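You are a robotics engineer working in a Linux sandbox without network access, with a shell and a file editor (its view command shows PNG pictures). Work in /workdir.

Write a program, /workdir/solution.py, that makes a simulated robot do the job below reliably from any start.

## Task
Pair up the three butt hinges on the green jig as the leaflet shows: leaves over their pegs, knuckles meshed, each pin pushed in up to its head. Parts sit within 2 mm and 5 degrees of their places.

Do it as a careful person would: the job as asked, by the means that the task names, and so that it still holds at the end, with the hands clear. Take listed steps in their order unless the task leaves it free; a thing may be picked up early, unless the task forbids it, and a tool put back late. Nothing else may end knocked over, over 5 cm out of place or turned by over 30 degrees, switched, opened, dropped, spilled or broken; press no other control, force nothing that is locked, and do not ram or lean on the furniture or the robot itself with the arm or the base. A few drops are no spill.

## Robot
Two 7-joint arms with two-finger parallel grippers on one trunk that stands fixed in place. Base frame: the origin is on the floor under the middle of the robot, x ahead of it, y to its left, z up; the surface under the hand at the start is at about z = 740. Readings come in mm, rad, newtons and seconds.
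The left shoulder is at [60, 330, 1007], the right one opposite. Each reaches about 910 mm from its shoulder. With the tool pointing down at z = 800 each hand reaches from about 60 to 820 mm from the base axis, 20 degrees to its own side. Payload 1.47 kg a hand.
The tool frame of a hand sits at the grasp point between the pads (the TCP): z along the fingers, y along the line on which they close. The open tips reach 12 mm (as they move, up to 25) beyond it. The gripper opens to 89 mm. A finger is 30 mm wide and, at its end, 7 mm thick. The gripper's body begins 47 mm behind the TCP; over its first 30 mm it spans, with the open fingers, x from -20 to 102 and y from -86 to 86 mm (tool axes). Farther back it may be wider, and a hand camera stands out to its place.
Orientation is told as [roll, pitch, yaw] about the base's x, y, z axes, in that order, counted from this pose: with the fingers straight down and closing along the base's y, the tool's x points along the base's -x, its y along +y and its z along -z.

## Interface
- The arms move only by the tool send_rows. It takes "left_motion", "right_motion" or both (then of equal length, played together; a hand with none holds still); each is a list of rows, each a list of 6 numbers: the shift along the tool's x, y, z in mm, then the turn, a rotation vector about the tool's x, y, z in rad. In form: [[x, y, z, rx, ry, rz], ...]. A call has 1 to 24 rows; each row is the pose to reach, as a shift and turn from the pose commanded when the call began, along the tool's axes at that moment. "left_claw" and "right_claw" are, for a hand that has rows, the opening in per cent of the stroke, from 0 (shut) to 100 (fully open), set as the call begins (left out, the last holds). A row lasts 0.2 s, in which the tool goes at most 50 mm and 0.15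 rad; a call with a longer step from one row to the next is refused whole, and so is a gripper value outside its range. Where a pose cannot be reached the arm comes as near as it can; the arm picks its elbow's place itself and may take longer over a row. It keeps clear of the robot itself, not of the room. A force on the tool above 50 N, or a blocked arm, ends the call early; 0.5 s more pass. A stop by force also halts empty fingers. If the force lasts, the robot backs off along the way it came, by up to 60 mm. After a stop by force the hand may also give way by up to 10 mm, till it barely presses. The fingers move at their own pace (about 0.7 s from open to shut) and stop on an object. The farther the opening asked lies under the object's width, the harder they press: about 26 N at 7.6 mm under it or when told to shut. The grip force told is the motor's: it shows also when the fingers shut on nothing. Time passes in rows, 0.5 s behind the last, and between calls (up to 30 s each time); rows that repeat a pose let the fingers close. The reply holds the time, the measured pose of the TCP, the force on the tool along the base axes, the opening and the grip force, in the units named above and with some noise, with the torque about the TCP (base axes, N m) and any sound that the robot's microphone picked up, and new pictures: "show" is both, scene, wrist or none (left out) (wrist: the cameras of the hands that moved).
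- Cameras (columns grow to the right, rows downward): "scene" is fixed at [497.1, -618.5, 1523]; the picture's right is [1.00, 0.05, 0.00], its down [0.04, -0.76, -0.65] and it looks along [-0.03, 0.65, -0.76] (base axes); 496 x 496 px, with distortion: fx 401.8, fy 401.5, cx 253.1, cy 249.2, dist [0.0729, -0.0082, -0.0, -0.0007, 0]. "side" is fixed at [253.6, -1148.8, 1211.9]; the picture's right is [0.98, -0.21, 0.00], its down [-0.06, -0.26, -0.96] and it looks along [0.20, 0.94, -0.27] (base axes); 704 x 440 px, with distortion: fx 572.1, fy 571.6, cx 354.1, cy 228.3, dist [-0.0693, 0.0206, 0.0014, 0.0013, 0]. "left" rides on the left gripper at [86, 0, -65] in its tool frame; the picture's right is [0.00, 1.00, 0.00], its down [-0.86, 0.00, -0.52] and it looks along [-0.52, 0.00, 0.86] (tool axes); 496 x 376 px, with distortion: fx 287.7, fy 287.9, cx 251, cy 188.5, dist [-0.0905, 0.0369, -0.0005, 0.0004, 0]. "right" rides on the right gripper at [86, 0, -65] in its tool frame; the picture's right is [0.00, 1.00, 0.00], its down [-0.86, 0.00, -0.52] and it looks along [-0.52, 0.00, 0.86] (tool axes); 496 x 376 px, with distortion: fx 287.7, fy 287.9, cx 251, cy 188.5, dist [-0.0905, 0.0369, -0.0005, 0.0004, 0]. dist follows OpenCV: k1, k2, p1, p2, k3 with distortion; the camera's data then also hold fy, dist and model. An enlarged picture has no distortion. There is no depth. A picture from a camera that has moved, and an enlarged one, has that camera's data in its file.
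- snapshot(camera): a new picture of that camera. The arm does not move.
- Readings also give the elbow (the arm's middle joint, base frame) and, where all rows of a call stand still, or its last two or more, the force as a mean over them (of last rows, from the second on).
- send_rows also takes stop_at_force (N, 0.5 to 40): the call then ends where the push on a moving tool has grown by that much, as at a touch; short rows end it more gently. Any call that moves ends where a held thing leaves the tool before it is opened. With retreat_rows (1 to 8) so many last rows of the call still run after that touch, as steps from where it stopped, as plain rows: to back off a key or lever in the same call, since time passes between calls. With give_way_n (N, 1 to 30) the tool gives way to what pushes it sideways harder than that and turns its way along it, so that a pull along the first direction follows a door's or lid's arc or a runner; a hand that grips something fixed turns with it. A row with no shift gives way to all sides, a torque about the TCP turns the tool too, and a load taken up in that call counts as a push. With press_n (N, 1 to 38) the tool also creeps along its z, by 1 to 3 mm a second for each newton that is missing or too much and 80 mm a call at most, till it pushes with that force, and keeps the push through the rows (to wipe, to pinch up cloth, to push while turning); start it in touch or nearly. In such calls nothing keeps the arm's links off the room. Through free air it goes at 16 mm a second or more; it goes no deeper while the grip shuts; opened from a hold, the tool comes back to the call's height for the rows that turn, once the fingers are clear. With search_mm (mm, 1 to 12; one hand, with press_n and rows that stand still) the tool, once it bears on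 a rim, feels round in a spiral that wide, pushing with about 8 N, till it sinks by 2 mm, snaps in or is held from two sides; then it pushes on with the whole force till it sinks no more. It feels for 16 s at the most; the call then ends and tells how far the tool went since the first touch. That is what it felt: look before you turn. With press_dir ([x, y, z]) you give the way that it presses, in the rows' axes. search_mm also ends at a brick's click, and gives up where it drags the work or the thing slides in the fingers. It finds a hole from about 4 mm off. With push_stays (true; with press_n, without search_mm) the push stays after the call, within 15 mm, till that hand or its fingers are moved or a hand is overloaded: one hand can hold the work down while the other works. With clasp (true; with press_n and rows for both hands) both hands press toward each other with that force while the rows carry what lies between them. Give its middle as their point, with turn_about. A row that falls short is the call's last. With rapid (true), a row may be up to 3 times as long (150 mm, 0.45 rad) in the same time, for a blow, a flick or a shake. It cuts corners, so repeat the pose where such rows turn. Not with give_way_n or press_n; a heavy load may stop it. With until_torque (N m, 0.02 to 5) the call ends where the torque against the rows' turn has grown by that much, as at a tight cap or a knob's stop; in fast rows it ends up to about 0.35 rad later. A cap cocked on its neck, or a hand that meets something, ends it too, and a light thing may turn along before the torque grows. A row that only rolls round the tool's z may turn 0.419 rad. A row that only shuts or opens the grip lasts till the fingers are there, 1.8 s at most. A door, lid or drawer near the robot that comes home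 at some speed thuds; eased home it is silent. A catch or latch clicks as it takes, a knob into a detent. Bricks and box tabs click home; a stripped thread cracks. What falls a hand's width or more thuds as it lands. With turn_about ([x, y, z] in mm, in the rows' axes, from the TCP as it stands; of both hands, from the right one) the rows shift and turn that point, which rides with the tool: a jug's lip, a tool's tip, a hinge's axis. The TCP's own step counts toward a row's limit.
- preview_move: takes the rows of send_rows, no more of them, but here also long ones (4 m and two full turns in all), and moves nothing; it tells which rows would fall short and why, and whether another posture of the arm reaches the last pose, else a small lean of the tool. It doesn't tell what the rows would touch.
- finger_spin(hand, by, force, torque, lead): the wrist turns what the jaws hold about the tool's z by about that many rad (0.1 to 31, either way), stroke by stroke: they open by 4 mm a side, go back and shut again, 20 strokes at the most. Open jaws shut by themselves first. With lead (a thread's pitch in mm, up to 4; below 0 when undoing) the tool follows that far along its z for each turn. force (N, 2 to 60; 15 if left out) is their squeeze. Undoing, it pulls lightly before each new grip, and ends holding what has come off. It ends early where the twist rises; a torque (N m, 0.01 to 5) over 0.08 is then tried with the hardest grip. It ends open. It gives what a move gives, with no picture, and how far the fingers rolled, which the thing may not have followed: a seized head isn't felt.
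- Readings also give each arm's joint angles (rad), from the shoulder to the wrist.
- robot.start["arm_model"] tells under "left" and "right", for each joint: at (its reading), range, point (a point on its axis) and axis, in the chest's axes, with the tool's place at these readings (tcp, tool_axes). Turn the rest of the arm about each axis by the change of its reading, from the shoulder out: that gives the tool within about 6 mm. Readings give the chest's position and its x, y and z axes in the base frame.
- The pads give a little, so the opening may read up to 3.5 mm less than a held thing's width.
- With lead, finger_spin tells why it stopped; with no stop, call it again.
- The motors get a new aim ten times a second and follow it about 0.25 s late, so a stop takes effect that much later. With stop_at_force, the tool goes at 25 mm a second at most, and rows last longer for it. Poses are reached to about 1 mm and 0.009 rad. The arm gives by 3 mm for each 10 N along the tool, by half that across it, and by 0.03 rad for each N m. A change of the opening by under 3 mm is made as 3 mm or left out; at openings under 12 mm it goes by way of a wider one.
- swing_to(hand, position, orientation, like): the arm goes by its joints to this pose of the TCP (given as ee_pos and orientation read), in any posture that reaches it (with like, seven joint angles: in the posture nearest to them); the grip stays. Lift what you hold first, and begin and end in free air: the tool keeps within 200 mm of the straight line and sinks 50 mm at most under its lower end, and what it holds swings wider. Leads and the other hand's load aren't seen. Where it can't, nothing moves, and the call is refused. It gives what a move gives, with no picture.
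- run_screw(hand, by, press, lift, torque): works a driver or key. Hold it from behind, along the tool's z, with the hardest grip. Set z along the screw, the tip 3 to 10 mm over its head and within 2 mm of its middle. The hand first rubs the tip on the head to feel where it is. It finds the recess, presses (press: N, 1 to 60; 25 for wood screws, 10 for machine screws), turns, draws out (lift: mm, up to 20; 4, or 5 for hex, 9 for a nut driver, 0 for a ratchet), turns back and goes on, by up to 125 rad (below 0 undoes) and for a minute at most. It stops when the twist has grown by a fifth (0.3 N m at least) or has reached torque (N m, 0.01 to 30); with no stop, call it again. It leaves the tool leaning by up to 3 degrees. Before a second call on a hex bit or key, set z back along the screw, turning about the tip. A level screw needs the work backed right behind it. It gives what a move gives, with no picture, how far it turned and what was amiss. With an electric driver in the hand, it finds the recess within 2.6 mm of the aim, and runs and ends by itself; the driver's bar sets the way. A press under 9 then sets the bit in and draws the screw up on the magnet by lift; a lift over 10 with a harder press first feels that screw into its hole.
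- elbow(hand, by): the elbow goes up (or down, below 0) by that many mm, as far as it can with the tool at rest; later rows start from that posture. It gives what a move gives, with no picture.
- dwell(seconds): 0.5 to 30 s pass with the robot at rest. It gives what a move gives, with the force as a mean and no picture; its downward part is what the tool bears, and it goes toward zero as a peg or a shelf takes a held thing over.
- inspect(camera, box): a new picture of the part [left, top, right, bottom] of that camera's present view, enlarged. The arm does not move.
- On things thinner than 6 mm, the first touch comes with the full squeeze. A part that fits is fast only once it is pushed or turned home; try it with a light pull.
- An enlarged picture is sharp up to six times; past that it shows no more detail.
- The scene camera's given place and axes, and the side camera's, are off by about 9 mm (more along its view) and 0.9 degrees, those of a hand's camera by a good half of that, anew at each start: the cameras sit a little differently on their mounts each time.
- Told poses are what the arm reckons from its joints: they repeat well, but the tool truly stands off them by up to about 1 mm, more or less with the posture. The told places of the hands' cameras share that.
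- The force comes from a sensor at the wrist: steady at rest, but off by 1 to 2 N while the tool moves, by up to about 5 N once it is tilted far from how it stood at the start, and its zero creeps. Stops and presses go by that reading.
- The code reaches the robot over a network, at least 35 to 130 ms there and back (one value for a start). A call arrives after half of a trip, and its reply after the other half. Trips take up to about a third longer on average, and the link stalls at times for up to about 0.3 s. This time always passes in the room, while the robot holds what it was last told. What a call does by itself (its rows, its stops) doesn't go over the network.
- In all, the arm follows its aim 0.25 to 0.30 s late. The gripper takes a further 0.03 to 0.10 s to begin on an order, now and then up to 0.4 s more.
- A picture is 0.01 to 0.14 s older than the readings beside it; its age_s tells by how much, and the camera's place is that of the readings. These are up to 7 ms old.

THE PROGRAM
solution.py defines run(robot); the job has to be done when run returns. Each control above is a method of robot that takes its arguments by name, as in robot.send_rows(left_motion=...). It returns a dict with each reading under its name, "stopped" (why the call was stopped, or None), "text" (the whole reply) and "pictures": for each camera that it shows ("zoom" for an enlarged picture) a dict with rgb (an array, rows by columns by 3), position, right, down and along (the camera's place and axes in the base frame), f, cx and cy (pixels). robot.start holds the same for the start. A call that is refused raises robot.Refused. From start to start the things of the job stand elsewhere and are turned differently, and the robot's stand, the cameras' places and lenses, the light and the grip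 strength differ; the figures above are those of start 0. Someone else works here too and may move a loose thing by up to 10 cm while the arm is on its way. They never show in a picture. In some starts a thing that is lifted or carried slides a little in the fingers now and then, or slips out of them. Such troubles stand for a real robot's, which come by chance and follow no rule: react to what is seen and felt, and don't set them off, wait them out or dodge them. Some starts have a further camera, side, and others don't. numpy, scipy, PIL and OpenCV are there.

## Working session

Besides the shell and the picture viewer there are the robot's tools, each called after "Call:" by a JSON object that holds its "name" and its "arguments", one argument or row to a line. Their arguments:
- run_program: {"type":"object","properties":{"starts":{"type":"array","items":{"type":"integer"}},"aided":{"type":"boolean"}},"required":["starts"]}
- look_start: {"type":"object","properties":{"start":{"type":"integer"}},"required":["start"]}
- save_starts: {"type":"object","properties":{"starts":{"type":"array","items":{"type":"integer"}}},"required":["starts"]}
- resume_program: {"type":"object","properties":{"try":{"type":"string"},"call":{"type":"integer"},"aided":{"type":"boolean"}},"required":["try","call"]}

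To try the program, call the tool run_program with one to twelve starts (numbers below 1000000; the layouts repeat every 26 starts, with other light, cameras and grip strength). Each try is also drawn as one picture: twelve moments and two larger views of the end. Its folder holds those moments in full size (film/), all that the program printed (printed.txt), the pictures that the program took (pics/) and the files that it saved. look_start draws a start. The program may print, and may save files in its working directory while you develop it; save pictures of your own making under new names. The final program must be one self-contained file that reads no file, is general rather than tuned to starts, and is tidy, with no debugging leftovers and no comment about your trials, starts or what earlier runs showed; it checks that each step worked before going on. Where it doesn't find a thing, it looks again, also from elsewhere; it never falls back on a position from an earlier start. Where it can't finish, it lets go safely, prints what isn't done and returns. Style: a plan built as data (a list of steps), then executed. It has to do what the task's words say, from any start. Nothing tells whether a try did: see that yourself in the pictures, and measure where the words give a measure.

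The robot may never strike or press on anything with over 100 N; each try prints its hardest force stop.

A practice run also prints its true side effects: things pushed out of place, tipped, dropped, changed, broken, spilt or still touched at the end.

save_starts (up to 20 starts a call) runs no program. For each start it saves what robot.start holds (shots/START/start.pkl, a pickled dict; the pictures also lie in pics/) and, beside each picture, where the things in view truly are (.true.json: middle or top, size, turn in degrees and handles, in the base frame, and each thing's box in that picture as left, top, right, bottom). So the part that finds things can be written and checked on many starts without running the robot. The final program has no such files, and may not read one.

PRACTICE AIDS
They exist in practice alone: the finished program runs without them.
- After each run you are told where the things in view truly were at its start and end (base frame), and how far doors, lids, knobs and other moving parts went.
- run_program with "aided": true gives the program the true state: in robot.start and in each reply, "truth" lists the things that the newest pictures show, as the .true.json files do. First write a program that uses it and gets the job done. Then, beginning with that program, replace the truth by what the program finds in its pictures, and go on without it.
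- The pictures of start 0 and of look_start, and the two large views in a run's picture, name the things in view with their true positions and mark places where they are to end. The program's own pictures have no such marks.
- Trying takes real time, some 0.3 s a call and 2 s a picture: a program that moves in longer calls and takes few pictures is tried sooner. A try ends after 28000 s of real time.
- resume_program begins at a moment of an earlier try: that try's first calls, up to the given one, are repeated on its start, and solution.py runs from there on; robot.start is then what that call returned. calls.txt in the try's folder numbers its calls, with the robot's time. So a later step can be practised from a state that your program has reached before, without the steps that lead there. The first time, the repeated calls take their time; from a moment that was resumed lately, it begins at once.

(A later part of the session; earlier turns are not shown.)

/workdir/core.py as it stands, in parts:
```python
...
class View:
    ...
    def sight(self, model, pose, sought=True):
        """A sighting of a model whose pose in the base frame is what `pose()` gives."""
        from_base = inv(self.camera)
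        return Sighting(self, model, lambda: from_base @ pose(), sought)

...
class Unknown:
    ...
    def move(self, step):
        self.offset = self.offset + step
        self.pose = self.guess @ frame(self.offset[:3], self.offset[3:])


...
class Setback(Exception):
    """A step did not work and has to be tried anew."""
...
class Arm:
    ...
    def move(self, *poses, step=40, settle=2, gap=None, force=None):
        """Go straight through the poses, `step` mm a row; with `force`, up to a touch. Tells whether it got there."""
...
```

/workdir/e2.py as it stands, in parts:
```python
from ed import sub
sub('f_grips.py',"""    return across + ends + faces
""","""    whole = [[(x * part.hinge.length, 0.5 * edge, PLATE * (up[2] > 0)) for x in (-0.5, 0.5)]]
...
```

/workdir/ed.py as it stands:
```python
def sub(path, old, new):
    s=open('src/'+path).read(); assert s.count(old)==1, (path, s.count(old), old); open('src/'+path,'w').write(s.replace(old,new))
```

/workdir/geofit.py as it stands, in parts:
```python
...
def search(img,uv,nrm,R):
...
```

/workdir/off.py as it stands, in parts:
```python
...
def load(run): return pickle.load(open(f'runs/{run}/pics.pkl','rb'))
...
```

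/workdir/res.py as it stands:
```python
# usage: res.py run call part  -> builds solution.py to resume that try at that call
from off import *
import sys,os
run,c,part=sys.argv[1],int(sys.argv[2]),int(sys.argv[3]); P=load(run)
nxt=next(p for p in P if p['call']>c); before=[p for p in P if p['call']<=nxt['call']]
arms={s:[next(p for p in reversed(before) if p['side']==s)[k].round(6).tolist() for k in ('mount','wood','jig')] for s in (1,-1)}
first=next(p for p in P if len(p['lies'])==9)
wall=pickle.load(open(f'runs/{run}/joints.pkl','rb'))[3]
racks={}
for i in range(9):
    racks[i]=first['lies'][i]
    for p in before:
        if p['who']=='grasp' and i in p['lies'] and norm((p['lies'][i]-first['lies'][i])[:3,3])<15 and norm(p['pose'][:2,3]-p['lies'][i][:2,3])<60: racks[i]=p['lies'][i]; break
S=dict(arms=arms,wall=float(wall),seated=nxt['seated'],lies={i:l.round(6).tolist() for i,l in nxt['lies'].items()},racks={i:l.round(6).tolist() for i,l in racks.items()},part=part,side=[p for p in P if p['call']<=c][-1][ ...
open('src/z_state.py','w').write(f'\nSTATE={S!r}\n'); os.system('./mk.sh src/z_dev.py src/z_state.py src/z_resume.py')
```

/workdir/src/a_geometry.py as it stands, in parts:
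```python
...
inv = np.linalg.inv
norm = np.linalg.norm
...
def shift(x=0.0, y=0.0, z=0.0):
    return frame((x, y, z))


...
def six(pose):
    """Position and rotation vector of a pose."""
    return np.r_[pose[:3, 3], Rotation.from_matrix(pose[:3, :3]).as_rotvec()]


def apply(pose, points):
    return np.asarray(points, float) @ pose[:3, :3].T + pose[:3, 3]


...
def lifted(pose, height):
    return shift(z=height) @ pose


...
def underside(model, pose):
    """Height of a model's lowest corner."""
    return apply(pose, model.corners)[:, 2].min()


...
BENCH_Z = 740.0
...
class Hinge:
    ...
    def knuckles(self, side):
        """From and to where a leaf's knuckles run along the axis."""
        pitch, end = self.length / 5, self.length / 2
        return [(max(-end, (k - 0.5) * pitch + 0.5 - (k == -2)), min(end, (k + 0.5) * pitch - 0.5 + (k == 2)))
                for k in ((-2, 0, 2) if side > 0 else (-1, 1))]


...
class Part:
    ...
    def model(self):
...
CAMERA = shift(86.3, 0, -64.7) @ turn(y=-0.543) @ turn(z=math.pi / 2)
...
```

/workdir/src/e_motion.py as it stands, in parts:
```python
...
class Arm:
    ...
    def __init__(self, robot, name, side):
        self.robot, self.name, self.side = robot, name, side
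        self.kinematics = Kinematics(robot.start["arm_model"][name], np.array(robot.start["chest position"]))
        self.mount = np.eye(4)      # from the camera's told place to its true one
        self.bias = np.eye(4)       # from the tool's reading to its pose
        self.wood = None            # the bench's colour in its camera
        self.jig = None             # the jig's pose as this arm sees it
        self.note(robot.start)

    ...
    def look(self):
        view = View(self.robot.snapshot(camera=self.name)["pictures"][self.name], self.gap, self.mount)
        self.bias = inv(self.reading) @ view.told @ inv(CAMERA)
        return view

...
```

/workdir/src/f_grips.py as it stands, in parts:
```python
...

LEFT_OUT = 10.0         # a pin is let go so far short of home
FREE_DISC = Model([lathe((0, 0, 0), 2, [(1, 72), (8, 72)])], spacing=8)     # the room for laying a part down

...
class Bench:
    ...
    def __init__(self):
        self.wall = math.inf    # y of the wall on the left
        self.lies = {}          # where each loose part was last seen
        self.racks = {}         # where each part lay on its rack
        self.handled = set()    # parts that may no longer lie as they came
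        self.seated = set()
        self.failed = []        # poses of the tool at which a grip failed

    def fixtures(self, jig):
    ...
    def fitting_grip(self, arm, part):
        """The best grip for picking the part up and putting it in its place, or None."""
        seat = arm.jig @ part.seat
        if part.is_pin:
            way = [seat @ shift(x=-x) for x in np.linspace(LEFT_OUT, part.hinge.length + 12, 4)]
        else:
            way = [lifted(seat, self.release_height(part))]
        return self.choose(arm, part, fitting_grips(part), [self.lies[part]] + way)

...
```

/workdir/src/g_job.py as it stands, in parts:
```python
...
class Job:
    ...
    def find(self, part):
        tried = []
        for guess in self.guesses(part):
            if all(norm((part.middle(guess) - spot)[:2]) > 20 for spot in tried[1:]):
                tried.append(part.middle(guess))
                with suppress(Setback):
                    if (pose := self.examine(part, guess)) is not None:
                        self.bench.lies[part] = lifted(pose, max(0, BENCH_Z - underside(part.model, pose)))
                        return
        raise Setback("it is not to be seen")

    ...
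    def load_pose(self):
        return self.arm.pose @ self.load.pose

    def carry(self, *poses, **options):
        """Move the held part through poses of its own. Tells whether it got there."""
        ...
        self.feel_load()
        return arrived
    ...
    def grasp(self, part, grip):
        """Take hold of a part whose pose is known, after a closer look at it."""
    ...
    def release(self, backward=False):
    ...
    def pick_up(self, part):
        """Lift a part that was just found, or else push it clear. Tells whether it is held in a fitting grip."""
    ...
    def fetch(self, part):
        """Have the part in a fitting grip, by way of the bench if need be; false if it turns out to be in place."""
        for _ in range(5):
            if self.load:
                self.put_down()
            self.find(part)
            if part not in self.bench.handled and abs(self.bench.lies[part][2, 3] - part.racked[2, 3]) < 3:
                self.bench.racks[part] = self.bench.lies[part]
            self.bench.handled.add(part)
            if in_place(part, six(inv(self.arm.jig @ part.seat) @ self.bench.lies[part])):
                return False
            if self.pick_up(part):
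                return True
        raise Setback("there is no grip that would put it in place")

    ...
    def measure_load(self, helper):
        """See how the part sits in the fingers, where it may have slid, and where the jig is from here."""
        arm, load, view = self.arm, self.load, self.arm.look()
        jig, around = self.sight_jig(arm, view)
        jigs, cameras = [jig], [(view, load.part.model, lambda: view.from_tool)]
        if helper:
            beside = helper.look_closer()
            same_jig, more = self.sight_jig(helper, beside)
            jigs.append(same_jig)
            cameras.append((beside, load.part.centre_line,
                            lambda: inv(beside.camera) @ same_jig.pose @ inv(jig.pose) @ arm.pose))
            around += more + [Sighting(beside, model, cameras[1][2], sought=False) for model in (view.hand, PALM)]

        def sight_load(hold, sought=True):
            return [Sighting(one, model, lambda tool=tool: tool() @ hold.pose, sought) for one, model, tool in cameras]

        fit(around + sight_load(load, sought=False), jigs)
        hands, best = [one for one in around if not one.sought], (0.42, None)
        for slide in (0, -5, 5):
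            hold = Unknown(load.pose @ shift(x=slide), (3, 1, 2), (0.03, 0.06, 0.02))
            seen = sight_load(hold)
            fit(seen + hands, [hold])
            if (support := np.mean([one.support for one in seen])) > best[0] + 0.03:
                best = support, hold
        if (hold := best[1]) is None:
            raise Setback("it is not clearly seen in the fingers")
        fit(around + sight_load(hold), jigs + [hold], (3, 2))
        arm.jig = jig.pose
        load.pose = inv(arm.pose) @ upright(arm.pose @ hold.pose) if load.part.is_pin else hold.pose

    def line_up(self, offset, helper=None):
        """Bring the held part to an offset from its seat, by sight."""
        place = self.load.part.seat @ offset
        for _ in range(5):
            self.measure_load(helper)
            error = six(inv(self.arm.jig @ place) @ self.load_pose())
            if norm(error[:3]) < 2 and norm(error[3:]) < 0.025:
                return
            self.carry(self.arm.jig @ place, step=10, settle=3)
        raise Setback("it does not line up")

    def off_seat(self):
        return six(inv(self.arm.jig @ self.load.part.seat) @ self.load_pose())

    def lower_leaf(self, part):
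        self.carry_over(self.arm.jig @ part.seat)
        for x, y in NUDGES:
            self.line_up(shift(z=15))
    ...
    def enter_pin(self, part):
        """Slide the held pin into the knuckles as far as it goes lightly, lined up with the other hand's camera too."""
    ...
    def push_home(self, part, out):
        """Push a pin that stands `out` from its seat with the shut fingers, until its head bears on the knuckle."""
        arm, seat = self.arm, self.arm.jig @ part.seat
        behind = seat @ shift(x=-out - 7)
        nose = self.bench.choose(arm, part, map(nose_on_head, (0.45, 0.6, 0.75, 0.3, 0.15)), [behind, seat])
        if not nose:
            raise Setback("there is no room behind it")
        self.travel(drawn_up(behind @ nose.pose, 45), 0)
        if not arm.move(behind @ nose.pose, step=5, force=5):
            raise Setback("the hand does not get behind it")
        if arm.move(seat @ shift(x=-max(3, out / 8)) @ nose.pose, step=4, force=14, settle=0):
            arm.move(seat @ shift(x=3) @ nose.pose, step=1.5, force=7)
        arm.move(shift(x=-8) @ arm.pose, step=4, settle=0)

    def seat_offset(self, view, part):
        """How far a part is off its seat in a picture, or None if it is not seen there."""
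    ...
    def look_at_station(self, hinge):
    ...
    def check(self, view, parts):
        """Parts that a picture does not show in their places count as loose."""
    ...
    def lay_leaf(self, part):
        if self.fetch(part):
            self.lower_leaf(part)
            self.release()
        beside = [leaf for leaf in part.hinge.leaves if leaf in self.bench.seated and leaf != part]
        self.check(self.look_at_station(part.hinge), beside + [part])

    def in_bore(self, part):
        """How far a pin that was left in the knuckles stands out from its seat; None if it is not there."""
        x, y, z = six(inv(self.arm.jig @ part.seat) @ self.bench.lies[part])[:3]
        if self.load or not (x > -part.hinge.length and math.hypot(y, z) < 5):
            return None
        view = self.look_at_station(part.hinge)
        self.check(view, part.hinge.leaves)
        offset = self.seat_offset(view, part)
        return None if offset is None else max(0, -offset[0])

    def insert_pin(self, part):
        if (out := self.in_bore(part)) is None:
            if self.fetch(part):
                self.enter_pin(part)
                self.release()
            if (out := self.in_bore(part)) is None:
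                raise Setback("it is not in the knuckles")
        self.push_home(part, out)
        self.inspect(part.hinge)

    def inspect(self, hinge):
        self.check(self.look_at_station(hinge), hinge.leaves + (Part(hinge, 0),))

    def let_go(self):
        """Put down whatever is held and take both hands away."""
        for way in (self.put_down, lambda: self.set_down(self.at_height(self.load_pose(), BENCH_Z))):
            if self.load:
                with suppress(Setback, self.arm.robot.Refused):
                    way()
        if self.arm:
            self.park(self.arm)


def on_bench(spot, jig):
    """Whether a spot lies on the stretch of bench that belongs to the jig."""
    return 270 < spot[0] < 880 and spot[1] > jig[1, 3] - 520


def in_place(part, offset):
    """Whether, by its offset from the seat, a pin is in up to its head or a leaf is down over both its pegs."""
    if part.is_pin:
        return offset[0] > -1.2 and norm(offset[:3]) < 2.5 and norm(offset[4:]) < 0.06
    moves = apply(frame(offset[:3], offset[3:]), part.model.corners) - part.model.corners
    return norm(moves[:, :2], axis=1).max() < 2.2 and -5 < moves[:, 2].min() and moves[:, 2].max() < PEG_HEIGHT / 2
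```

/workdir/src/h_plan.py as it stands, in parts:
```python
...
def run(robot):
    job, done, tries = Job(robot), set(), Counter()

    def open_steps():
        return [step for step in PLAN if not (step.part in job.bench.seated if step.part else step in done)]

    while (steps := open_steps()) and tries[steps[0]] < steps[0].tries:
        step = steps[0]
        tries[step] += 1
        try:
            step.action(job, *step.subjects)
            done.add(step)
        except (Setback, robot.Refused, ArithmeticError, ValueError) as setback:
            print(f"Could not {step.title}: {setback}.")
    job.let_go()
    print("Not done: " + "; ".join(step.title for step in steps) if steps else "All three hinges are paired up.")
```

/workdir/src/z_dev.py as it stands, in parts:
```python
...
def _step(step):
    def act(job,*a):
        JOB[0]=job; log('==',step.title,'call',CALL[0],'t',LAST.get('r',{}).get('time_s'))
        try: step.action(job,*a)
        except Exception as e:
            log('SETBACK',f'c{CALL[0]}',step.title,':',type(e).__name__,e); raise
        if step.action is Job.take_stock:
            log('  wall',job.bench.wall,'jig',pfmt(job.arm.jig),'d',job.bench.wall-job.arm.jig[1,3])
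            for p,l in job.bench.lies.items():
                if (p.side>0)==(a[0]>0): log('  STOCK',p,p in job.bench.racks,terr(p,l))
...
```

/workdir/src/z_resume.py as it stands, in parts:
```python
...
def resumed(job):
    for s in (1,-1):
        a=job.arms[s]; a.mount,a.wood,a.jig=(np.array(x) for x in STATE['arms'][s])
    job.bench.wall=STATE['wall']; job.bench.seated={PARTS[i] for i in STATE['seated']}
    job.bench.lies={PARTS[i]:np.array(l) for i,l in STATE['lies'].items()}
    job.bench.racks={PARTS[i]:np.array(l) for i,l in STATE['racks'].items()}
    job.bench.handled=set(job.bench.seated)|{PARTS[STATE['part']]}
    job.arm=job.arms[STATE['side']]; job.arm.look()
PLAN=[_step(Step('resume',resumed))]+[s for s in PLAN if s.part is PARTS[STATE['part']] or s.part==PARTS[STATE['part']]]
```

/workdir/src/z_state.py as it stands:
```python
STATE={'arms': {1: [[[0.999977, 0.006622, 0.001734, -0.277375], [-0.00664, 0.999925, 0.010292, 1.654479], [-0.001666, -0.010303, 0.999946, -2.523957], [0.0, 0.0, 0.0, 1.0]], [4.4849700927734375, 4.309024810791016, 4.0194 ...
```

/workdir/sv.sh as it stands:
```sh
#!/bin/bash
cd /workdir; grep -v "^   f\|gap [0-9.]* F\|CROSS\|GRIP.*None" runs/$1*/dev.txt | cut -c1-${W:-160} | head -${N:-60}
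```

View /workdir/v/a.png

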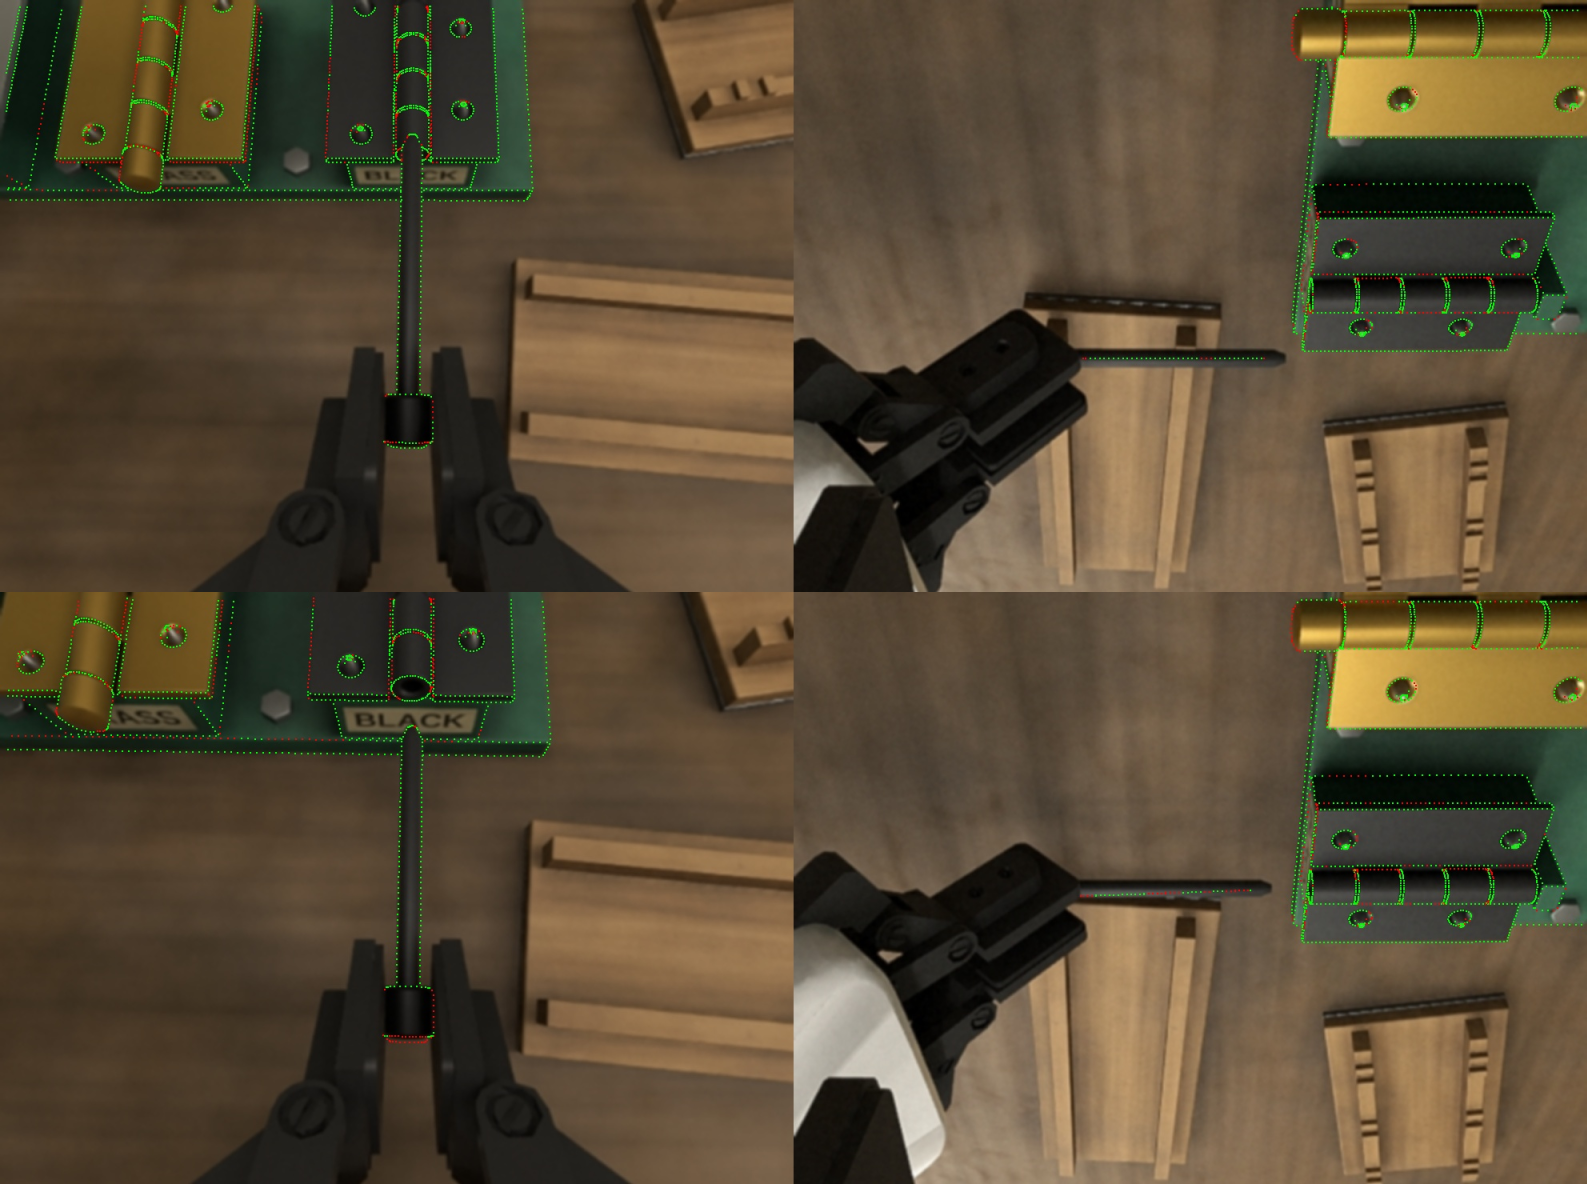

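```bash
cd /workdir; cat > t27.py <<'E'
import re,glob,numpy as np
rows=[]
for f in sorted(glob.glob('runs/0[2-4]*/dev.txt')):
    if f[5:8]<'029': continue
    step=None;n=0
    for l in open(f):
        if l.startswith('=='): step=l; n=0
        if ' grasp ' in l or 'enter_pin' in l or 'lower_leaf' in l: n=0
        m=re.match(r'  HELD c(\d+) \[(.*?)\|(.*?)\] sups (\d+) (\d+) (\d+)',l)
        if m:
            n+=1; d=np.array(m[2].split()+m[3].split(),float); L={'steel':100,'brass':88,'black':76}[re.search('steel|brass|black',step)[0]]
            rows.append(('pin' in step,n,d,L,[int(m[i]) for i in (4,5,6)],f[5:16],m[1]))
for pin in (True,False):
    R=[r for r in rows if r[0]==pin and r[1]==2]
    if pin:
        tip=np.array([np.hypot(r[2][1]+r[3]*r[2][5]/1e3,r[2][2]-r[3]*r[2][4]/1e3) for r in R]); head=np.array([np.hypot(*r[2][1:3]) for r in R])
        print('pins',len(R),'tip',np.percentile(tip,(50,75,90,95,99)).round(2),'head',np.percentile(head,(50,75,90,95,99)).round(2),'x',np.percentile([abs(r[2][0]) for r in R],(50,75,90,95,99)))
        for r,t,h in zip(R,tip,head):
            if t>1.1 or h>1.3: print(r[5:],r[2],r[4],round(t,1))
    else:
        a=np.array([r[2] for r in R]); print('leaves',len(R),np.percentile(abs(a),(50,90,99),axis=0).round(1))
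    print('sup',np.percentile([max(r[4]) for r in rows if r[0]==pin],(1,5,10,25,50)))
print([ (r[5],r[6],r[2][0],r[4]) for r in rows if abs(r[2][0])>3 and not r[5].startswith('045_start59')])
E
python t27.py
```

```text
pins 65 tip [0.22 0.33 0.68 1.4  2.97] head [0.32 0.5  1.5  3.12 3.74] x [0.1   0.2   0.4   4.2   6.072]
('029_start1/', '329') [  0.2  -0.    0.1  -1.  -46.   -2. ] [82, 71, 68] 3.6
('029_start9/', '313') [ 0.4 -0.1  3.2  1.  17.   2. ] [81, 75, 72] 1.9
('030_start12', '251') [  0.1  -0.1  -1.5   4.  -20.    1. ] [90, 88, 85] 0.3
('039_start36', '458') [ -0.3  -0.   -1.5  -2.  -17.   -0. ] [94, 89, 89] 0.0
('044_start33', '462') [ 6.  -0.   3.7  3.  50.   1. ] [59, 60, 62] 0.1
('045_start59', '448') [-0.3  0.   3.8  8.  42.   0. ] [67, 62, 67] 0.6
('045_start59', '459') [ -5.2  -0.1  -1.8   4.  -58.    3. ] [57, 68, 62] 2.6
('045_start59', '504') [ 0.   0.1  3.2  7.  22.  -2. ] [61, 63, 63] 1.5
('045_start59', '585') [ 6.2 -0.   2.8 -4.  36.   0. ] [63, 62, 66] 0.1
sup [60.9  68.5  74.5  81.25 87.  ]
leaves 136 [[ 0.   0.   0.1  2.   1.5  1. ]
 [ 0.1  0.1  0.3  8.   4.   2. ]
 [ 0.2  0.1  0.9 14.  19.8  4. ]]
sup [60.25 71.   74.   78.   81.  ]
[('029_start3/', '101', np.float64(-4.5), [84, 87, 80]), ('029_start3/', '104', np.float64(5.0), [83, 83, 90]), ('030_start11', '262', np.float64(3.7), [34, 35, 64]), ('044_start33', '462', np.float64(6.0), [59, 60, 62]), ('044_start33', '465', np.float64(-5.7), [62, 72, 72])]
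```

```bash
cd /workdir; cp -r src old/src_045; python - <<'E'
from ed import sub
sub('g_job.py','''            if (support := np.mean([one.support for one in seen])) > best[0] + 0.03:
                best = support, hold
''','''            if seen[0].support > best[0] + 0.05:
                best = seen[0].support, hold
''')
sub('g_job.py','hands, best = [one for one in around if not one.sought], (0.42, None)','hands, best = [one for one in around if not one.sought], (0.4, None)')
s=open('src/g_job.py').read()
a=s.index('    def line_up('); b=s.index('    def off_seat(')
s=s[:a]+'''    def line_up(self, offset, helper=None):
        """Bring the held part to an offset from its seat, by sight.

        Two looks in a row have to agree. They are taken at different heights, and so against different grounds.
        """
        place, points = self.load.part.seat @ offset, self.load.part.model.anchors
        self.measure_load(helper)
        for rise in (0, 10, 19, 0, 10, 19):
            self.carry(lifted(self.arm.jig @ place, rise), step=10, settle=3)
            before = apply(inv(self.arm.jig) @ self.load_pose(), points)
            self.measure_load(helper)
            if norm(apply(inv(self.arm.jig) @ self.load_pose(), points) - before, axis=1).max() < 1.6:
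                if self.carry(self.arm.jig @ place, step=10, settle=0):
                    return
        raise Setback("it does not line up")

'''+s[b:]
a=s.index('    def in_bore('); b=s.index('    def inspect(')
s=s[:a]+'''    def in_bore(self, part):
        """How far a pin that was left in the knuckles stands out from its seat; None if it is not there."""
        if self.load or not entered(part, inv(self.arm.jig @ part.seat) @ self.bench.lies[part]):
            return None
        view = self.look_at_station(part.hinge)
        self.check(view, part.hinge.leaves)
        offset = self.seat_offset(view, part)
        return None if offset is None else max(0, -offset[0])

    def draw_out(self, part, out):
        """Take a pin that has jammed by its head again, and draw it out of the knuckles."""
        seat = self.arm.jig @ part.seat
        self.bench.jammed.discard(part)
        self.bench.lies[part] = seat @ shift(x=-out)
        if not (grip := self.bench.fitting_grip(self.arm, part)):
            raise Setback("there is no room to grip it")
        self.grasp(part, grip)
        if not self.carry(seat @ shift(x=out - part.hinge.length - 12) @ inv(seat) @ self.load_pose(), step=3, force=12):
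            self.release()
            raise Setback("it is stuck")

    def insert_pin(self, part):
        out = self.in_bore(part)
        if out is None:
            self.fetch(part)
        elif out > LEFT_OUT and part in self.bench.jammed:
            self.draw_out(part, out)
        if self.load:
            self.enter_pin(part)
            self.release()
            out = None
        if out is None and (out := self.in_bore(part)) is None:
            raise Setback("it is not in the knuckles")
        self.push_home(part, out)
        self.inspect(part.hinge)

'''+s[b:]
open('src/g_job.py','w').write(s)
sub('g_job.py','''        if arm.move(seat @ shift(x=-max(3, out / 8)) @ nose.pose, step=4, force=14, settle=0):
            arm.move(seat @ shift(x=3) @ nose.pose, step=1.5, force=7)
''','''        if arm.move(seat @ shift(x=-max(3, out / 8)) @ nose.pose, step=4, force=14, settle=0):
            arm.move(seat @ shift(x=3) @ nose.pose, step=1.5, force=7)
        else:
            self.bench.jammed.add(part)
''')
sub('f_grips.py','''        self.seated = set()
''','''        self.seated = set()
        self.jammed = set()     # pins that a push did not get home
''')
sub('g_job.py','''            if in_place(part, six(inv(self.arm.jig @ part.seat) @ self.bench.lies[part])):
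                return False
''','''            offset = inv(self.arm.jig @ part.seat) @ self.bench.lies[part]
            if entered(part, offset) if part.is_pin else in_place(part, six(offset)):
                return False
''')
sub('g_job.py','''def in_place(part, offset):''','''def entered(pin, pose):
    """Whether, by its pose in the frame of its seat, a pin has its tip in the knuckles."""
    x, y, z = apply(pose, (pin.hinge.length, 0, 0))
    return 0 < x < pin.hinge.length + 10 and math.hypot(y, z) < 5


def in_place(part, offset):''')
sub('g_job.py','''                        self.bench.lies[part] = lifted(pose, max(0, BENCH_Z - underside(part.model, pose)))
''','''                        above = underside(part.model, pose) - BENCH_Z
                        self.bench.lies[part] = lifted(pose, -above) if above < 2.5 else pose
''')
E
grep -n "def enter_pin" -A22 src/g_job.py; grep -h "SEAT.* pin \[-[0-9][0-9]" runs/029*/dev.txt runs/03*/dev.txt runs/04[0-4]*/dev.txt | awk '{print $5}' | tr -d '[' | sort -n | tr '\n' ' '
```

```text
406:    def enter_pin(self, part):
407-        """Slide the held pin into the knuckles as far as it goes lightly, lined up with the other hand's camera too."""
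408-        helper, length = self.arms[-self.arm.side], part.hinge.length
409-        start = shift(-length - 12, 0, 0.5)
410-        self.carry_over(self.arm.jig @ part.seat @ start)
411-        mouth = apply(helper.jig @ part.seat, (-30, 0, 5))
412-        helper.swing(helper.looking_at(mouth, 300, -0.25, helper.side * math.pi / 2))
413-        try:
414-            for y, z in NUDGES:
415-                self.line_up(start, helper)
416-                seat = self.arm.jig @ part.seat @ shift(0, 1.5 * y, 0.5 + 1.5 * z)
417-                if self.carry(seat @ shift(x=-length - 2), seat @ shift(x=9 - length), step=1.5, force=5, settle=0):
418-                    self.carry(self.arm.jig @ part.seat @ shift(-LEFT_OUT, 0, 0.5), step=3, force=5, settle=0)
419-                if self.off_seat()[0] > -0.65 * length:
420-                    return
421-                self.carry(self.load_pose() @ shift(x=-12 - length - self.off_seat()[0]), step=4)
422-            raise Setback("it does not enter the knuckles")
423-        finally:
424-            self.park(helper)
425-
426-    def push_home(self, part, out):
427-        """Push a pin that stands `out` from its seat with the shut fingers, until its head bears on the knuckle."""
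428-        arm, seat = self.arm, self.arm.jig @ part.seat
-45.8 -11.2 -11.2 -11.2 -11.2 -11.2 -11.1 -11.1 -10.9 -10.9 -10.9 -10.9 -10.9 -10.8 -10.8 -10.8 -10.8 -10.7 -10.7 -10.6 -10.6 -10.5 -10.5 -10.5 -10.5 -10.5 -10.4 -10.4 -10.4 -10.4 -10.4 -10.3 -10.3 -10.3 -10.2 -10.2 -10.2 -10.2 -10.2 -10.2 -10.1 -10.1 -10.1 -10.0 -10.0 -10.0 
```

```bash
cd /workdir; python - <<'E'
from ed import sub
s=open('src/g_job.py').read()
a=s.index('    def insert_pin('); b=s.index('    def inspect(')
s=s[:a]+'''    def insert_pin(self, part):
        out = self.in_bore(part)
        if out is None or (out > LEFT_OUT and part in self.bench.jammed):
            if out is None:
                self.fetch(part)
            else:
                self.draw_out(part, out)
            if self.load:
                self.enter_pin(part)
                self.release()
            if (out := self.in_bore(part)) is None:
                raise Setback("it is not in the knuckles")
        self.push_home(part, out)
        self.inspect(part.hinge)

'''+s[b:]
open('src/g_job.py','w').write(s)
sub('g_job.py','''        seat = self.arm.jig @ part.seat
        self.bench.jammed.discard(part)
        self.bench.lies[part] = seat @ shift(x=-out)
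''','''        self.bench.jammed.discard(part)
        self.bench.lies[part] = self.arm.jig @ part.seat @ shift(x=-out)
''')
sub('g_job.py','''self.carry(seat @ shift(x=out - part.hinge.length - 12) @ inv(seat) @ self.load_pose(), step=3, force=12)''','''self.carry(self.drawn_back(), step=3, force=12)''')
sub('g_job.py','''                self.carry(self.load_pose() @ shift(x=-12 - length - self.off_seat()[0]), step=4)
''','''                self.carry(self.drawn_back(), lifted(self.drawn_back(), 25), step=4)
''')
sub('g_job.py','''    def enter_pin(self, part):''','''    def drawn_back(self):
        """The held pin's pose once it is drawn straight back out of the knuckles."""
        return self.load_pose() @ shift(x=-self.off_seat()[0] - self.load.part.hinge.length - SHORT_OF)

    def enter_pin(self, part):''')
sub('g_job.py','start = shift(-length - 12, 0, 0.5)','start = shift(-length - SHORT_OF, 0, 0.5)')
sub('f_grips.py','part.hinge.length + 12, 4)','part.hinge.length + SHORT_OF, 4)')
sub('f_grips.py','''LEFT_OUT = 10.0         # a pin is let go so far short of home
''','''SHORT_OF = 12.0         # a pin is lined up with its tip so far from the knuckles
LEFT_OUT = 10.0         # and let go so far short of home
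''')
sub('g_job.py','''        """Have the part in a fitting grip, by way of the bench if need be; false if it turns out to be in place."""''','''        """Have the part in a fitting grip, by way of the bench if need be, unless it turns out to be in its place."""''')
sub('g_job.py','''            if entered(part, offset) if part.is_pin else in_place(part, six(offset)):
                return False
            if self.pick_up(part):
                return True
''','''            settled = entered(part, offset) if part.is_pin else in_place(part, six(offset))
            if settled or self.pick_up(part):
                return
''')
sub('g_job.py','''        if self.fetch(part):
            self.lower_leaf(part)
''','''        self.fetch(part)
        if self.load:
            self.lower_leaf(part)
''')
E
grep -n "push the black pin" runs/045_start59/dev.txt | head -12; python res.py 045_start59 418 8
```

```text
320:== push the black pin in up to its head call 402 t 673.2
331:SETBACK c418 push the black pin in up to its head : Setback it slipped out of the fingers
332:== push the black pin in up to its head call 418 t 692.5
362:SETBACK c470 push the black pin in up to its head : Setback it does not line up
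363:== push the black pin in up to its head call 470 t 755.3
389:SETBACK c515 push the black pin in up to its head : Setback it does not line up
390:== push the black pin in up to its head call 515 t 812.5
404:SETBACK c539 push the black pin in up to its head : Setback the fingers met something
405:== push the black pin in up to its head call 539 t 844.2
415:SETBACK c557 push the black pin in up to its head : Setback the fingers met something
416:== push the black pin in up to its head call 557 t 866.8
463:SETBACK c613 push the black pin in up to its head : Setback the black pin is not in its place
```

Call:
{"name": "resume_program", "arguments": {
  "try": "045_start59",
  "call": 418,
  "aided": true
}}

```text
start 59: the program ran to its end; ended at 735 s after 28 calls; force stops 0; side effects: bh black pin is still touched; picture: runs/046_start59/film.png
truly, at the start (base frame, mm): steel three-knuckle leaf middle [580.0, 228.0, 768.0], turned 124.0 degrees; steel two-knuckle leaf middle [586.0, -152.0, 768.0], turned -95.0 degrees; steel button-head pin middle [737.0, -145.0, 765.0], turned -80.0 degrees; brass three-knuckle leaf middle [499.0, 347.0, 768.0], turned 124.0 degrees; brass two-knuckle leaf middle [580.0, -224.0, 768.0], turned -95.0 degrees; brass button-head pin middle [739.0, -195.0, 765.0], turned -80.0 degrees; black three-knuckle leaf middle [540.0, 288.0, 768.0], turned 124.0 degrees; black two-knuckle leaf middle [592.0, -80.0, 768.0], turned -95.0 degrees; black button-head pin middle [742.0, -245.0, 765.0], turned -80.0 degrees; parts board middle [586.0, -152.0, 751.0], turned -95.0 degrees; grooved roller middle [579.0, -450.0, 748.0], turned -90.0 degrees; pin cradle middle [737.0, -195.0, 752.0], turned -80.0 degrees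; parts board middle [540.0, 288.0, 751.0], turned -56.0 degrees
truly, at the end (base frame, mm): steel three-knuckle leaf middle [714.0, 204.0, 780.0], turned 90.0 degrees; steel two-knuckle leaf middle [714.0, 172.0, 780.0], turned -90.0 degrees; steel button-head pin middle [708.0, 188.0, 780.0], turned -90.0 degrees; brass three-knuckle leaf middle [708.0, 104.0, 780.0], turned 90.0 degrees; brass two-knuckle leaf middle [708.0, 75.0, 780.0], turned -90.0 degrees; brass button-head pin middle [702.0, 90.0, 780.0], turned -90.0 degrees; black three-knuckle leaf middle [702.0, 5.0, 780.0], turned 90.0 degrees; black two-knuckle leaf middle [702.0, -21.0, 780.0], turned -91.0 degrees; black button-head pin middle [606.0, -8.0, 807.0], turned -89.0 degrees; parts board middle [586.0, -152.0, 751.0], turned -95.0 degrees; pin cradle middle [737.0, -195.0, 752.0], turned -80.0 degrees; parts board middle [540.0, 288.0, 751.0], turned -56.0 degrees; leaflet middle [927.0, 189.0, 873.0], turned -85.0 degrees; grooved roller middle [579.0, -450.0, 748.0], turned -90.0 degrees
EXC =f(self,*a,**k)
  File "solution.py", line 1361, in measure_load
    beside = helper.look_closer()
  File "solution.py", line 702, in look_closer
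    rows, columns = self.robot.start["pictures"][self.name]["rgb"].shape[:2]
                    ~~~~~~~~~~~~~~~~~~~~~~~~~~~~^^^^^^^^^^^
KeyError: 'left'
```

```bash
cd /workdir; python - <<'E'
from ed import sub
sub('e_motion.py','''        rows, columns = self.robot.start["pictures"][self.name]["rgb"].shape[:2]
        box = [columns // 4, rows // 4, 3 * columns // 4, 3 * rows // 4]
''','''        box = [quarters * length // 4 for quarters in (1, 3) for length in self.picture_size]
''')
sub('e_motion.py','''        self.bias = inv(self.reading) @ view.told @ inv(CAMERA)
''','''        self.bias, self.picture_size = inv(self.reading) @ view.told @ inv(CAMERA), view.size
''')
sub('e_motion.py','''        self.wood = None ''','''        self.picture_size = None
        self.wood = None ''')
sub('h_plan.py','except (Setback, robot.Refused, ArithmeticError, ValueError) as setback:','except Exception as setback:        # whatever went wrong, the step is tried anew or the hands let go')
sub('z_resume.py','job.arm.look()','job.arm.look(); job.arms[-STATE["side"]].look()')
sub('z_dev.py',"step.title,':',type(e).__name__,e); raise","step.title,':',type(e).__name__,e,'' if isinstance(e,Setback) else traceback.format_exc()); raise")
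E
python res.py 045_start59 418 8
```

```text
(no output)
```

Call:
{"name": "resume_program", "arguments": {
  "try": "045_start59",
  "call": 418,
  "aided": true
}}

```text
start 59: the program ran to its end; ended at 782 s after 61 calls; force stops 0; side effects: none; picture: runs/047_start59/film.png
truly, at the start (base frame, mm): steel three-knuckle leaf middle [580.0, 228.0, 768.0], turned 124.0 degrees; steel two-knuckle leaf middle [586.0, -152.0, 768.0], turned -95.0 degrees; steel button-head pin middle [737.0, -145.0, 765.0], turned -80.0 degrees; brass three-knuckle leaf middle [499.0, 347.0, 768.0], turned 124.0 degrees; brass two-knuckle leaf middle [580.0, -224.0, 768.0], turned -95.0 degrees; brass button-head pin middle [739.0, -195.0, 765.0], turned -80.0 degrees; black three-knuckle leaf middle [540.0, 288.0, 768.0], turned 124.0 degrees; black two-knuckle leaf middle [592.0, -80.0, 768.0], turned -95.0 degrees; black button-head pin middle [742.0, -245.0, 765.0], turned -80.0 degrees; parts board middle [586.0, -152.0, 751.0], turned -95.0 degrees; grooved roller middle [579.0, -450.0, 748.0], turned -90.0 degrees; pin cradle middle [737.0, -195.0, 752.0], turned -80.0 degrees; parts board middle [540.0, 288.0, 751.0], turned -56.0 degrees
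truly, at the end (base frame, mm): steel three-knuckle leaf middle [714.0, 204.0, 780.0], turned 90.0 degrees; steel two-knuckle leaf middle [714.0, 172.0, 780.0], turned -90.0 degrees; steel button-head pin middle [708.0, 188.0, 780.0], turned -90.0 degrees; brass three-knuckle leaf middle [708.0, 104.0, 780.0], turned 90.0 degrees; brass two-knuckle leaf middle [708.0, 75.0, 780.0], turned -90.0 degrees; brass button-head pin middle [702.0, 90.0, 780.0], turned -90.0 degrees; black three-knuckle leaf middle [702.0, 5.0, 780.0], turned 91.0 degrees; black two-knuckle leaf middle [702.0, -21.0, 780.0], turned -90.0 degrees; black button-head pin middle [696.0, -8.0, 780.0], turned -90.0 degrees; parts board middle [540.0, 288.0, 751.0], turned -56.0 degrees; parts board middle [586.0, -152.0, 751.0], turned -95.0 degrees; grooved roller middle [579.0, -450.0, 748.0], turned -90.0 degrees; grooved roller middle [564.0, -525.0, 748.0], turned -90.0 degrees
All three hinges are paired up.
```

```bash
cd /workdir; N=40 ./sv.sh 047; python res.py 045_start59 613 8; echo "
_r0=resumed
def resumed2(job): job.bench.jammed.add(PARTS[8])
PLAN.insert(1,_step(Step('jam',resumed2)))" >> solution.py
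```

```text
== resume call 0 t None
== push the black pin in up to its head call 2 t None
  RECOG c9 black pin q 0.96 v2 (709 -251 764 h9 p-0 r0) truth-est [-1.9  0.7  1.1] yaw -0 tilt 11
  RECOG c16 black pin q 0.94 v4 (709 -251 766 h9 p-0 r-0) truth-est [-1.9  0.9 -0.5] yaw -0 tilt 11
  GRIP right fitting_grip yaw 0.16 lean 0.75 roll -0.00 width 13 spare 10 ease 1.00
   c22 grasp r [ 692.8 -253.2  784.8] err [0.0 0.3 0.0|2 -2 1] F [-1.4, -0.5, 1.2] gap 23.2  
  HELD c29 [0.1 0.6 -0.2|-2 4 -8] sups 92 83 85 truth-est [-1.  -0.   0.3] yaw 0 tilt 12 
  HELD c32 [-0.1 0.0 2.3|8 22 -1] sups 70 75 68 truth-est [-1.5 -0.2 -1.4] yaw 0 tilt 12 
  HELD c35 [0.1 -0.0 -5.4|-1 -68 -0] sups 80 65 72 truth-est [-1.9 -0.2  2.2] yaw 0 tilt 12 SLID
  HELD c38 [0.1 0.0 0.6|5 24 0] sups 55 49 55 truth-est [-1.4 -0.2  1.7] yaw -0 tilt 12 
   c40 enter_pin r [582.6  -8.4 802.1] err [0.3 -0.0 -0.1|-1 1 -3] F [-0.9, -0.5, 0.1] gap 12.7  
   c41 enter_pin r [638.3  -8.5 802.1] err [-1.0 -0.1 -0.2|-1 1 -3] F [-1.6, -0.5, 0.2] gap 12.7  
  SEAT c48 black three-knuckle leaf [-0.3 -0.3 1.1|-1 4 11] truth-est [-1.6 -0.4  0.4] yaw -0 tilt 0
  SEAT c48 black two-knuckle leaf [-1.6 0.3 2.7|16 -14 1] truth-est [-1.7 -0.4  0.4] yaw -0 tilt 0
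  SEAT c48 black pin [-10.9 0.1 0.0|0 0 0] truth-est [-12.6  -0.4   0.4] yaw -0 tilt 11
   c52 push_home r [611.6  -7.7 791.7] err [0.6 0.0 -0.4|-0 -3 -3] F [-0.8, -0.3, 0.8] gap 0.0  
   TRUTH c53 black button-head pin [684.0, -8.0, 780.0] -90.0 -> [693.0, -8.0, 780.0] -90.0 tilt 11
   c53 push_home r [626.1  -8.  792.9] err [0.2 -0.3 0.8|-3 1 4] F [-0.7, -0.5, 0.7] gap 0.0  
   c54 push_home r [629.7  -7.4 790.3] err [-2.2 0.3 -1.8|-3 -5 2] F [-5.1, -1.0, 0.6] gap 0.0  
  SEAT c59 black three-knuckle leaf [-0.6 -0.7 2.0|-36 -20 16] truth-est [-1.8 -0.1  0.1] yaw 1 tilt 0
  SEAT c59 black two-knuckle leaf [-1.5 0.3 2.4|3 -16 -2] truth-est [-2.  0. -0.] yaw -0 tilt 0
  SEAT c59 black pin [0.4 -0.1 0.0|-0 0 0] truth-est [-0.9  0.   0.1] yaw -0 tilt 12
END calls 61 t 782.1 cpu 9
FINAL 1.5 1.5 0.5 1.7 1.8 0.7 1.8 1.9 0.9
```

Call:
{"name": "resume_program", "arguments": {
  "try": "045_start59",
  "call": 613,
  "aided": true
}}

```text
start 59: the program ran to its end; ended at 1417 s after 382 calls; force stops 0; side effects: none; picture: runs/048_start59/film.png
truly, at the start (base frame, mm): steel three-knuckle leaf middle [580.0, 228.0, 768.0], turned 124.0 degrees; steel two-knuckle leaf middle [586.0, -152.0, 768.0], turned -95.0 degrees; steel button-head pin middle [737.0, -145.0, 765.0], turned -80.0 degrees; brass three-knuckle leaf middle [499.0, 347.0, 768.0], turned 124.0 degrees; brass two-knuckle leaf middle [580.0, -224.0, 768.0], turned -95.0 degrees; brass button-head pin middle [739.0, -195.0, 765.0], turned -80.0 degrees; black three-knuckle leaf middle [540.0, 288.0, 768.0], turned 124.0 degrees; black two-knuckle leaf middle [592.0, -80.0, 768.0], turned -95.0 degrees; black button-head pin middle [742.0, -245.0, 765.0], turned -80.0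 degrees; parts board middle [586.0, -152.0, 751.0], turned -95.0 degrees; grooved roller middle [579.0, -450.0, 748.0], turned -90.0 degrees; pin cradle middle [737.0, -195.0, 752.0], turned -80.0 degrees; parts board middle [540.0, 288.0, 751.0], turned -56.0 degrees
truly, at the end (base frame, mm): steel three-knuckle leaf middle [714.0, 204.0, 780.0], turned 90.0 degrees; steel two-knuckle leaf middle [714.0, 172.0, 780.0], turned -90.0 degrees; steel button-head pin middle [708.0, 188.0, 780.0], turned -90.0 degrees; brass three-knuckle leaf middle [708.0, 104.0, 780.0], turned 90.0 degrees; brass two-knuckle leaf middle [708.0, 75.0, 780.0], turned -90.0 degrees; brass button-head pin middle [702.0, 90.0, 780.0], turned -90.0 degrees; black three-knuckle leaf middle [702.0, 5.0, 780.0], turned 91.0 degrees; black two-knuckle leaf middle [702.0, -21.0, 780.0], turned -90.0 degrees; black button-head pin middle [468.0, -4.0, 745.0], turned 88.0 degrees; parts board middle [540.0, 288.0, 751.0], turned -56.0 degrees; parts board middle [586.0, -152.0, 751.0], turned -95.0 degrees; grooved roller middle [579.0, -450.0, 748.0], turned -90.0 degrees; grooved roller middle [564.0, -525.0, 748.0], turned -90.0 degrees
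Could not push the black pin in up to its head: it does not line up.
Could not push the black pin in up to its head: it does not line up.
Could not push the black pin in up to its head: it does not line up.
Could not push the black pin in up to its head: it slipped out of the fingers.
Could not push the black pin in up to its head: it does not line up.
Could not push the black pin in up to its head: it does not line up.
Could not push the black pin in up to its head: it does not line up.
Could not push the black pin in up to its head: it does not line up.
Not done: push the black pin in up to its head
```

```bash
cd /workdir; N=50 ./sv.sh 048
```

```text
== resume call 0 t None
== jam call 2 t None
== push the black pin in up to its head call 2 t None
  SEAT c6 black three-knuckle leaf [0.2 -0.5 0.0|-12 -16 15] truth-est [-1.7 -0.1  0.1] yaw 1 tilt 0
  SEAT c6 black two-knuckle leaf [-0.1 0.1 -1.8|-15 -6 1] truth-est [-1.9  0.1 -0.1] yaw -0 tilt 0
  SEAT c6 black pin False truth-est [-76.8  18.  -34.8] yaw 171 tilt 170
  RECOG c13 black pin q 0.91 v2 (591 14 746 h-9 p-3 r0) truth-est [-1.7  0.3  0.2] yaw 180 tilt 170
  RECOG c20 black pin q 0.90 v4 (591 14 747 h-8 p-3 r-0) truth-est [-1.6  0.5 -0.4] yaw 179 tilt 170
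  GRIP right fitting_grip yaw -0.15 lean 0.69 roll -0.00 width 13 spare 10 ease 1.00
   c26 grasp r [579.5  15.7 771. ] err [0.3 -0.3 0.4|5 -2 2] F [-1.2, -0.6, 1.0] gap 23.7  
  HELD c33 [0.0 0.2 -0.8|1 -3 1] sups 84 76 77 truth-est [-1.9  0.1  0.8] yaw 180 tilt 171 
  HELD c36 [0.2 -0.0 2.3|-0 16 0] sups 62 64 60 truth-est [-1.9 -0.6 -1.7] yaw 180 tilt 171 
  HELD c39 [-0.4 -0.0 -5.2|-1 -65 1] sups 78 67 72 truth-est [-1.1 -0.6  2.2] yaw 180 tilt 171 SLID
  HELD c42 [-2.1 0.0 -11.4|1 -187 -0] sups 63 56 61 truth-est [ 1.5 -0.   7.6] yaw 180 tilt 171 SLID
  HELD c45 [3.5 -0.1 8.8|-2 130 2] sups 67 68 62 truth-est [0.4 0.3 1.9] yaw 178 tilt 164 SLID
  HELD c48 [-0.6 -0.0 -2.9|2 -28 0] sups 81 76 75 truth-est [0.1 0.  4.4] yaw 179 tilt 169 
  HELD c51 [1.7 0.1 6.8|6 118 -2] sups 77 60 71 truth-est [-0.8 -0.1  1.1] yaw 179 tilt 169 SLID
SETBACK c52 push the black pin in up to its head : Setback it does not line up 
== push the black pin in up to its head call 52 t 1006.1
  PUTDOWN at (439 0 747 h0 p3 r-0) yaw -0.00 lean 0.80 roll -0.00
   c56 set_down r [425.3  -0.7 770.7] err [0.1 -0.4 -0.1|-4 2 -3] F [-1.2, -0.7, 0.8] gap 12.7  
  RECOG c65 black pin q 0.99 v2 (438 -1 746 h0 p-3 r0) truth-est [-1.4 -0.4  0.9] yaw 180 tilt 169
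  RECOG c71 black pin q 0.94 v4 (439 -1 747 h0 p-3 r0) truth-est [-1.6 -0.4 -0.7] yaw 180 tilt 169
  GRIP right fitting_grip yaw 0.01 lean 0.70 roll -0.00 width 13 spare 10 ease 1.00
   c76 grasp r [426.8  -0.8 770.2] err [0.2 -0.0 0.6|2 -2 3] F [-1.3, -0.7, 1.3] gap 23.7 stopped in row 10 (right hand): the force on the tool changed by as mu
  HELD c83 [-0.1 0.4 -0.7|4 5 -8] sups 85 75 77 truth-est [-1.5 -0.5  0.3] yaw -179 tilt 168 
  HELD c86 [0.3 0.1 3.8|-5 44 -0] sups 59 60 62 truth-est [-1.5 -0.  -1.8] yaw -180 tilt 168 SLID
  HELD c89 [-0.3 -0.1 -5.8|7 -73 1] sups 78 68 74 truth-est [-1.  -0.1  2.2] yaw -179 tilt 168 SLID
  HELD c92 [-1.7 -0.1 -11.1|4 -185 2] sups 71 64 61 truth-est [ 1.  -0.2  7.2] yaw 180 tilt 169 SLID
  HELD c95 [3.2 0.0 8.6|-4 122 1] sups 63 69 57 truth-est [-0.5  0.   2. ] yaw 178 tilt 163 SLID
  HELD c98 [-0.4 -0.0 -2.0|3 -8 -0] sups 77 67 82 truth-est [-0.3 -0.3  3.1] yaw 179 tilt 168 
  HELD c101 [0.7 0.1 3.5|0 66 -2] sups 65 51 62 truth-est [-1.2 -0.1  1.8] yaw 179 tilt 168 SLID
SETBACK c102 push the black pin in up to its head : Setback it does not line up 
== push the black pin in up to its head call 102 t 1068.2
  PUTDOWN at (439 0 747 h0 p3 r-0) yaw -0.00 lean 0.80 roll -0.00
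   c106 set_down r [426.   -0.4 771.8] err [0.3 -0.1 -0.6|0 5 -1] F [-1.2, -0.5, 0.4] gap 12.7  
  RECOG c115 black pin q 0.98 v2 (438 -0 746 h1 p-3 r-0) truth-est [-1.  -0.1  0.8] yaw 179 tilt 169
  RECOG c121 black pin q 0.96 v4 (438 -0 747 h0 p-3 r-0) truth-est [-1.2 -0.  -0.9] yaw 180 tilt 169
  GRIP right fitting_grip yaw 0.01 lean 0.70 roll -0.00 width 13 spare 10 ease 1.00
   c126 grasp r [425.8  -0.4 770.6] err [-0.2 -0.0 0.9|-1 0 -2] F [-1.2, -0.8, 1.3] gap 23.2  
  HELD c133 [-0.1 0.2 -0.8|1 -2 -9] sups 90 81 82 truth-est [-1.2  0.4  0.9] yaw 180 tilt 169 
  HELD c136 [0.1 -0.1 3.5|-1 38 3] sups 71 73 75 truth-est [-1.4 -0.5 -1.8] yaw 180 tilt 169 SLID
  HELD c139 [-0.1 -0.0 -6.2|3 -83 1] sups 81 69 74 truth-est [-0.9 -0.1  1.8] yaw 180 tilt 168 SLID
  HELD c142 [-2.3 0.0 -11.8|4 -197 0] sups 73 64 60 truth-est [1.7 0.3 8.2] yaw 179 tilt 169 SLID
  HELD c145 [4.0 -0.0 9.6|-3 143 2] sups 64 67 61 truth-est [-0.4  0.4  2. ] yaw 177 tilt 162 SLID
  HELD c148 [-0.4 -0.1 -2.3|6 -14 1] sups 85 75 79 truth-est [ 0.3 -0.6  3.4] yaw 179 tilt 168 
  HELD c151 [1.2 0.2 5.5|2 96 -4] sups 76 59 69 truth-est [-1.6 -0.5  1.4] yaw 179 tilt 168 SLID
SETBACK c152 push the black pin in up to its head : Setback it does not line up 
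== push the black pin in up to its head call 152 t 1130.2
  PUTDOWN at (439 0 747 h0 p3 r-0) yaw -0.00 lean 0.80 roll -0.00
```

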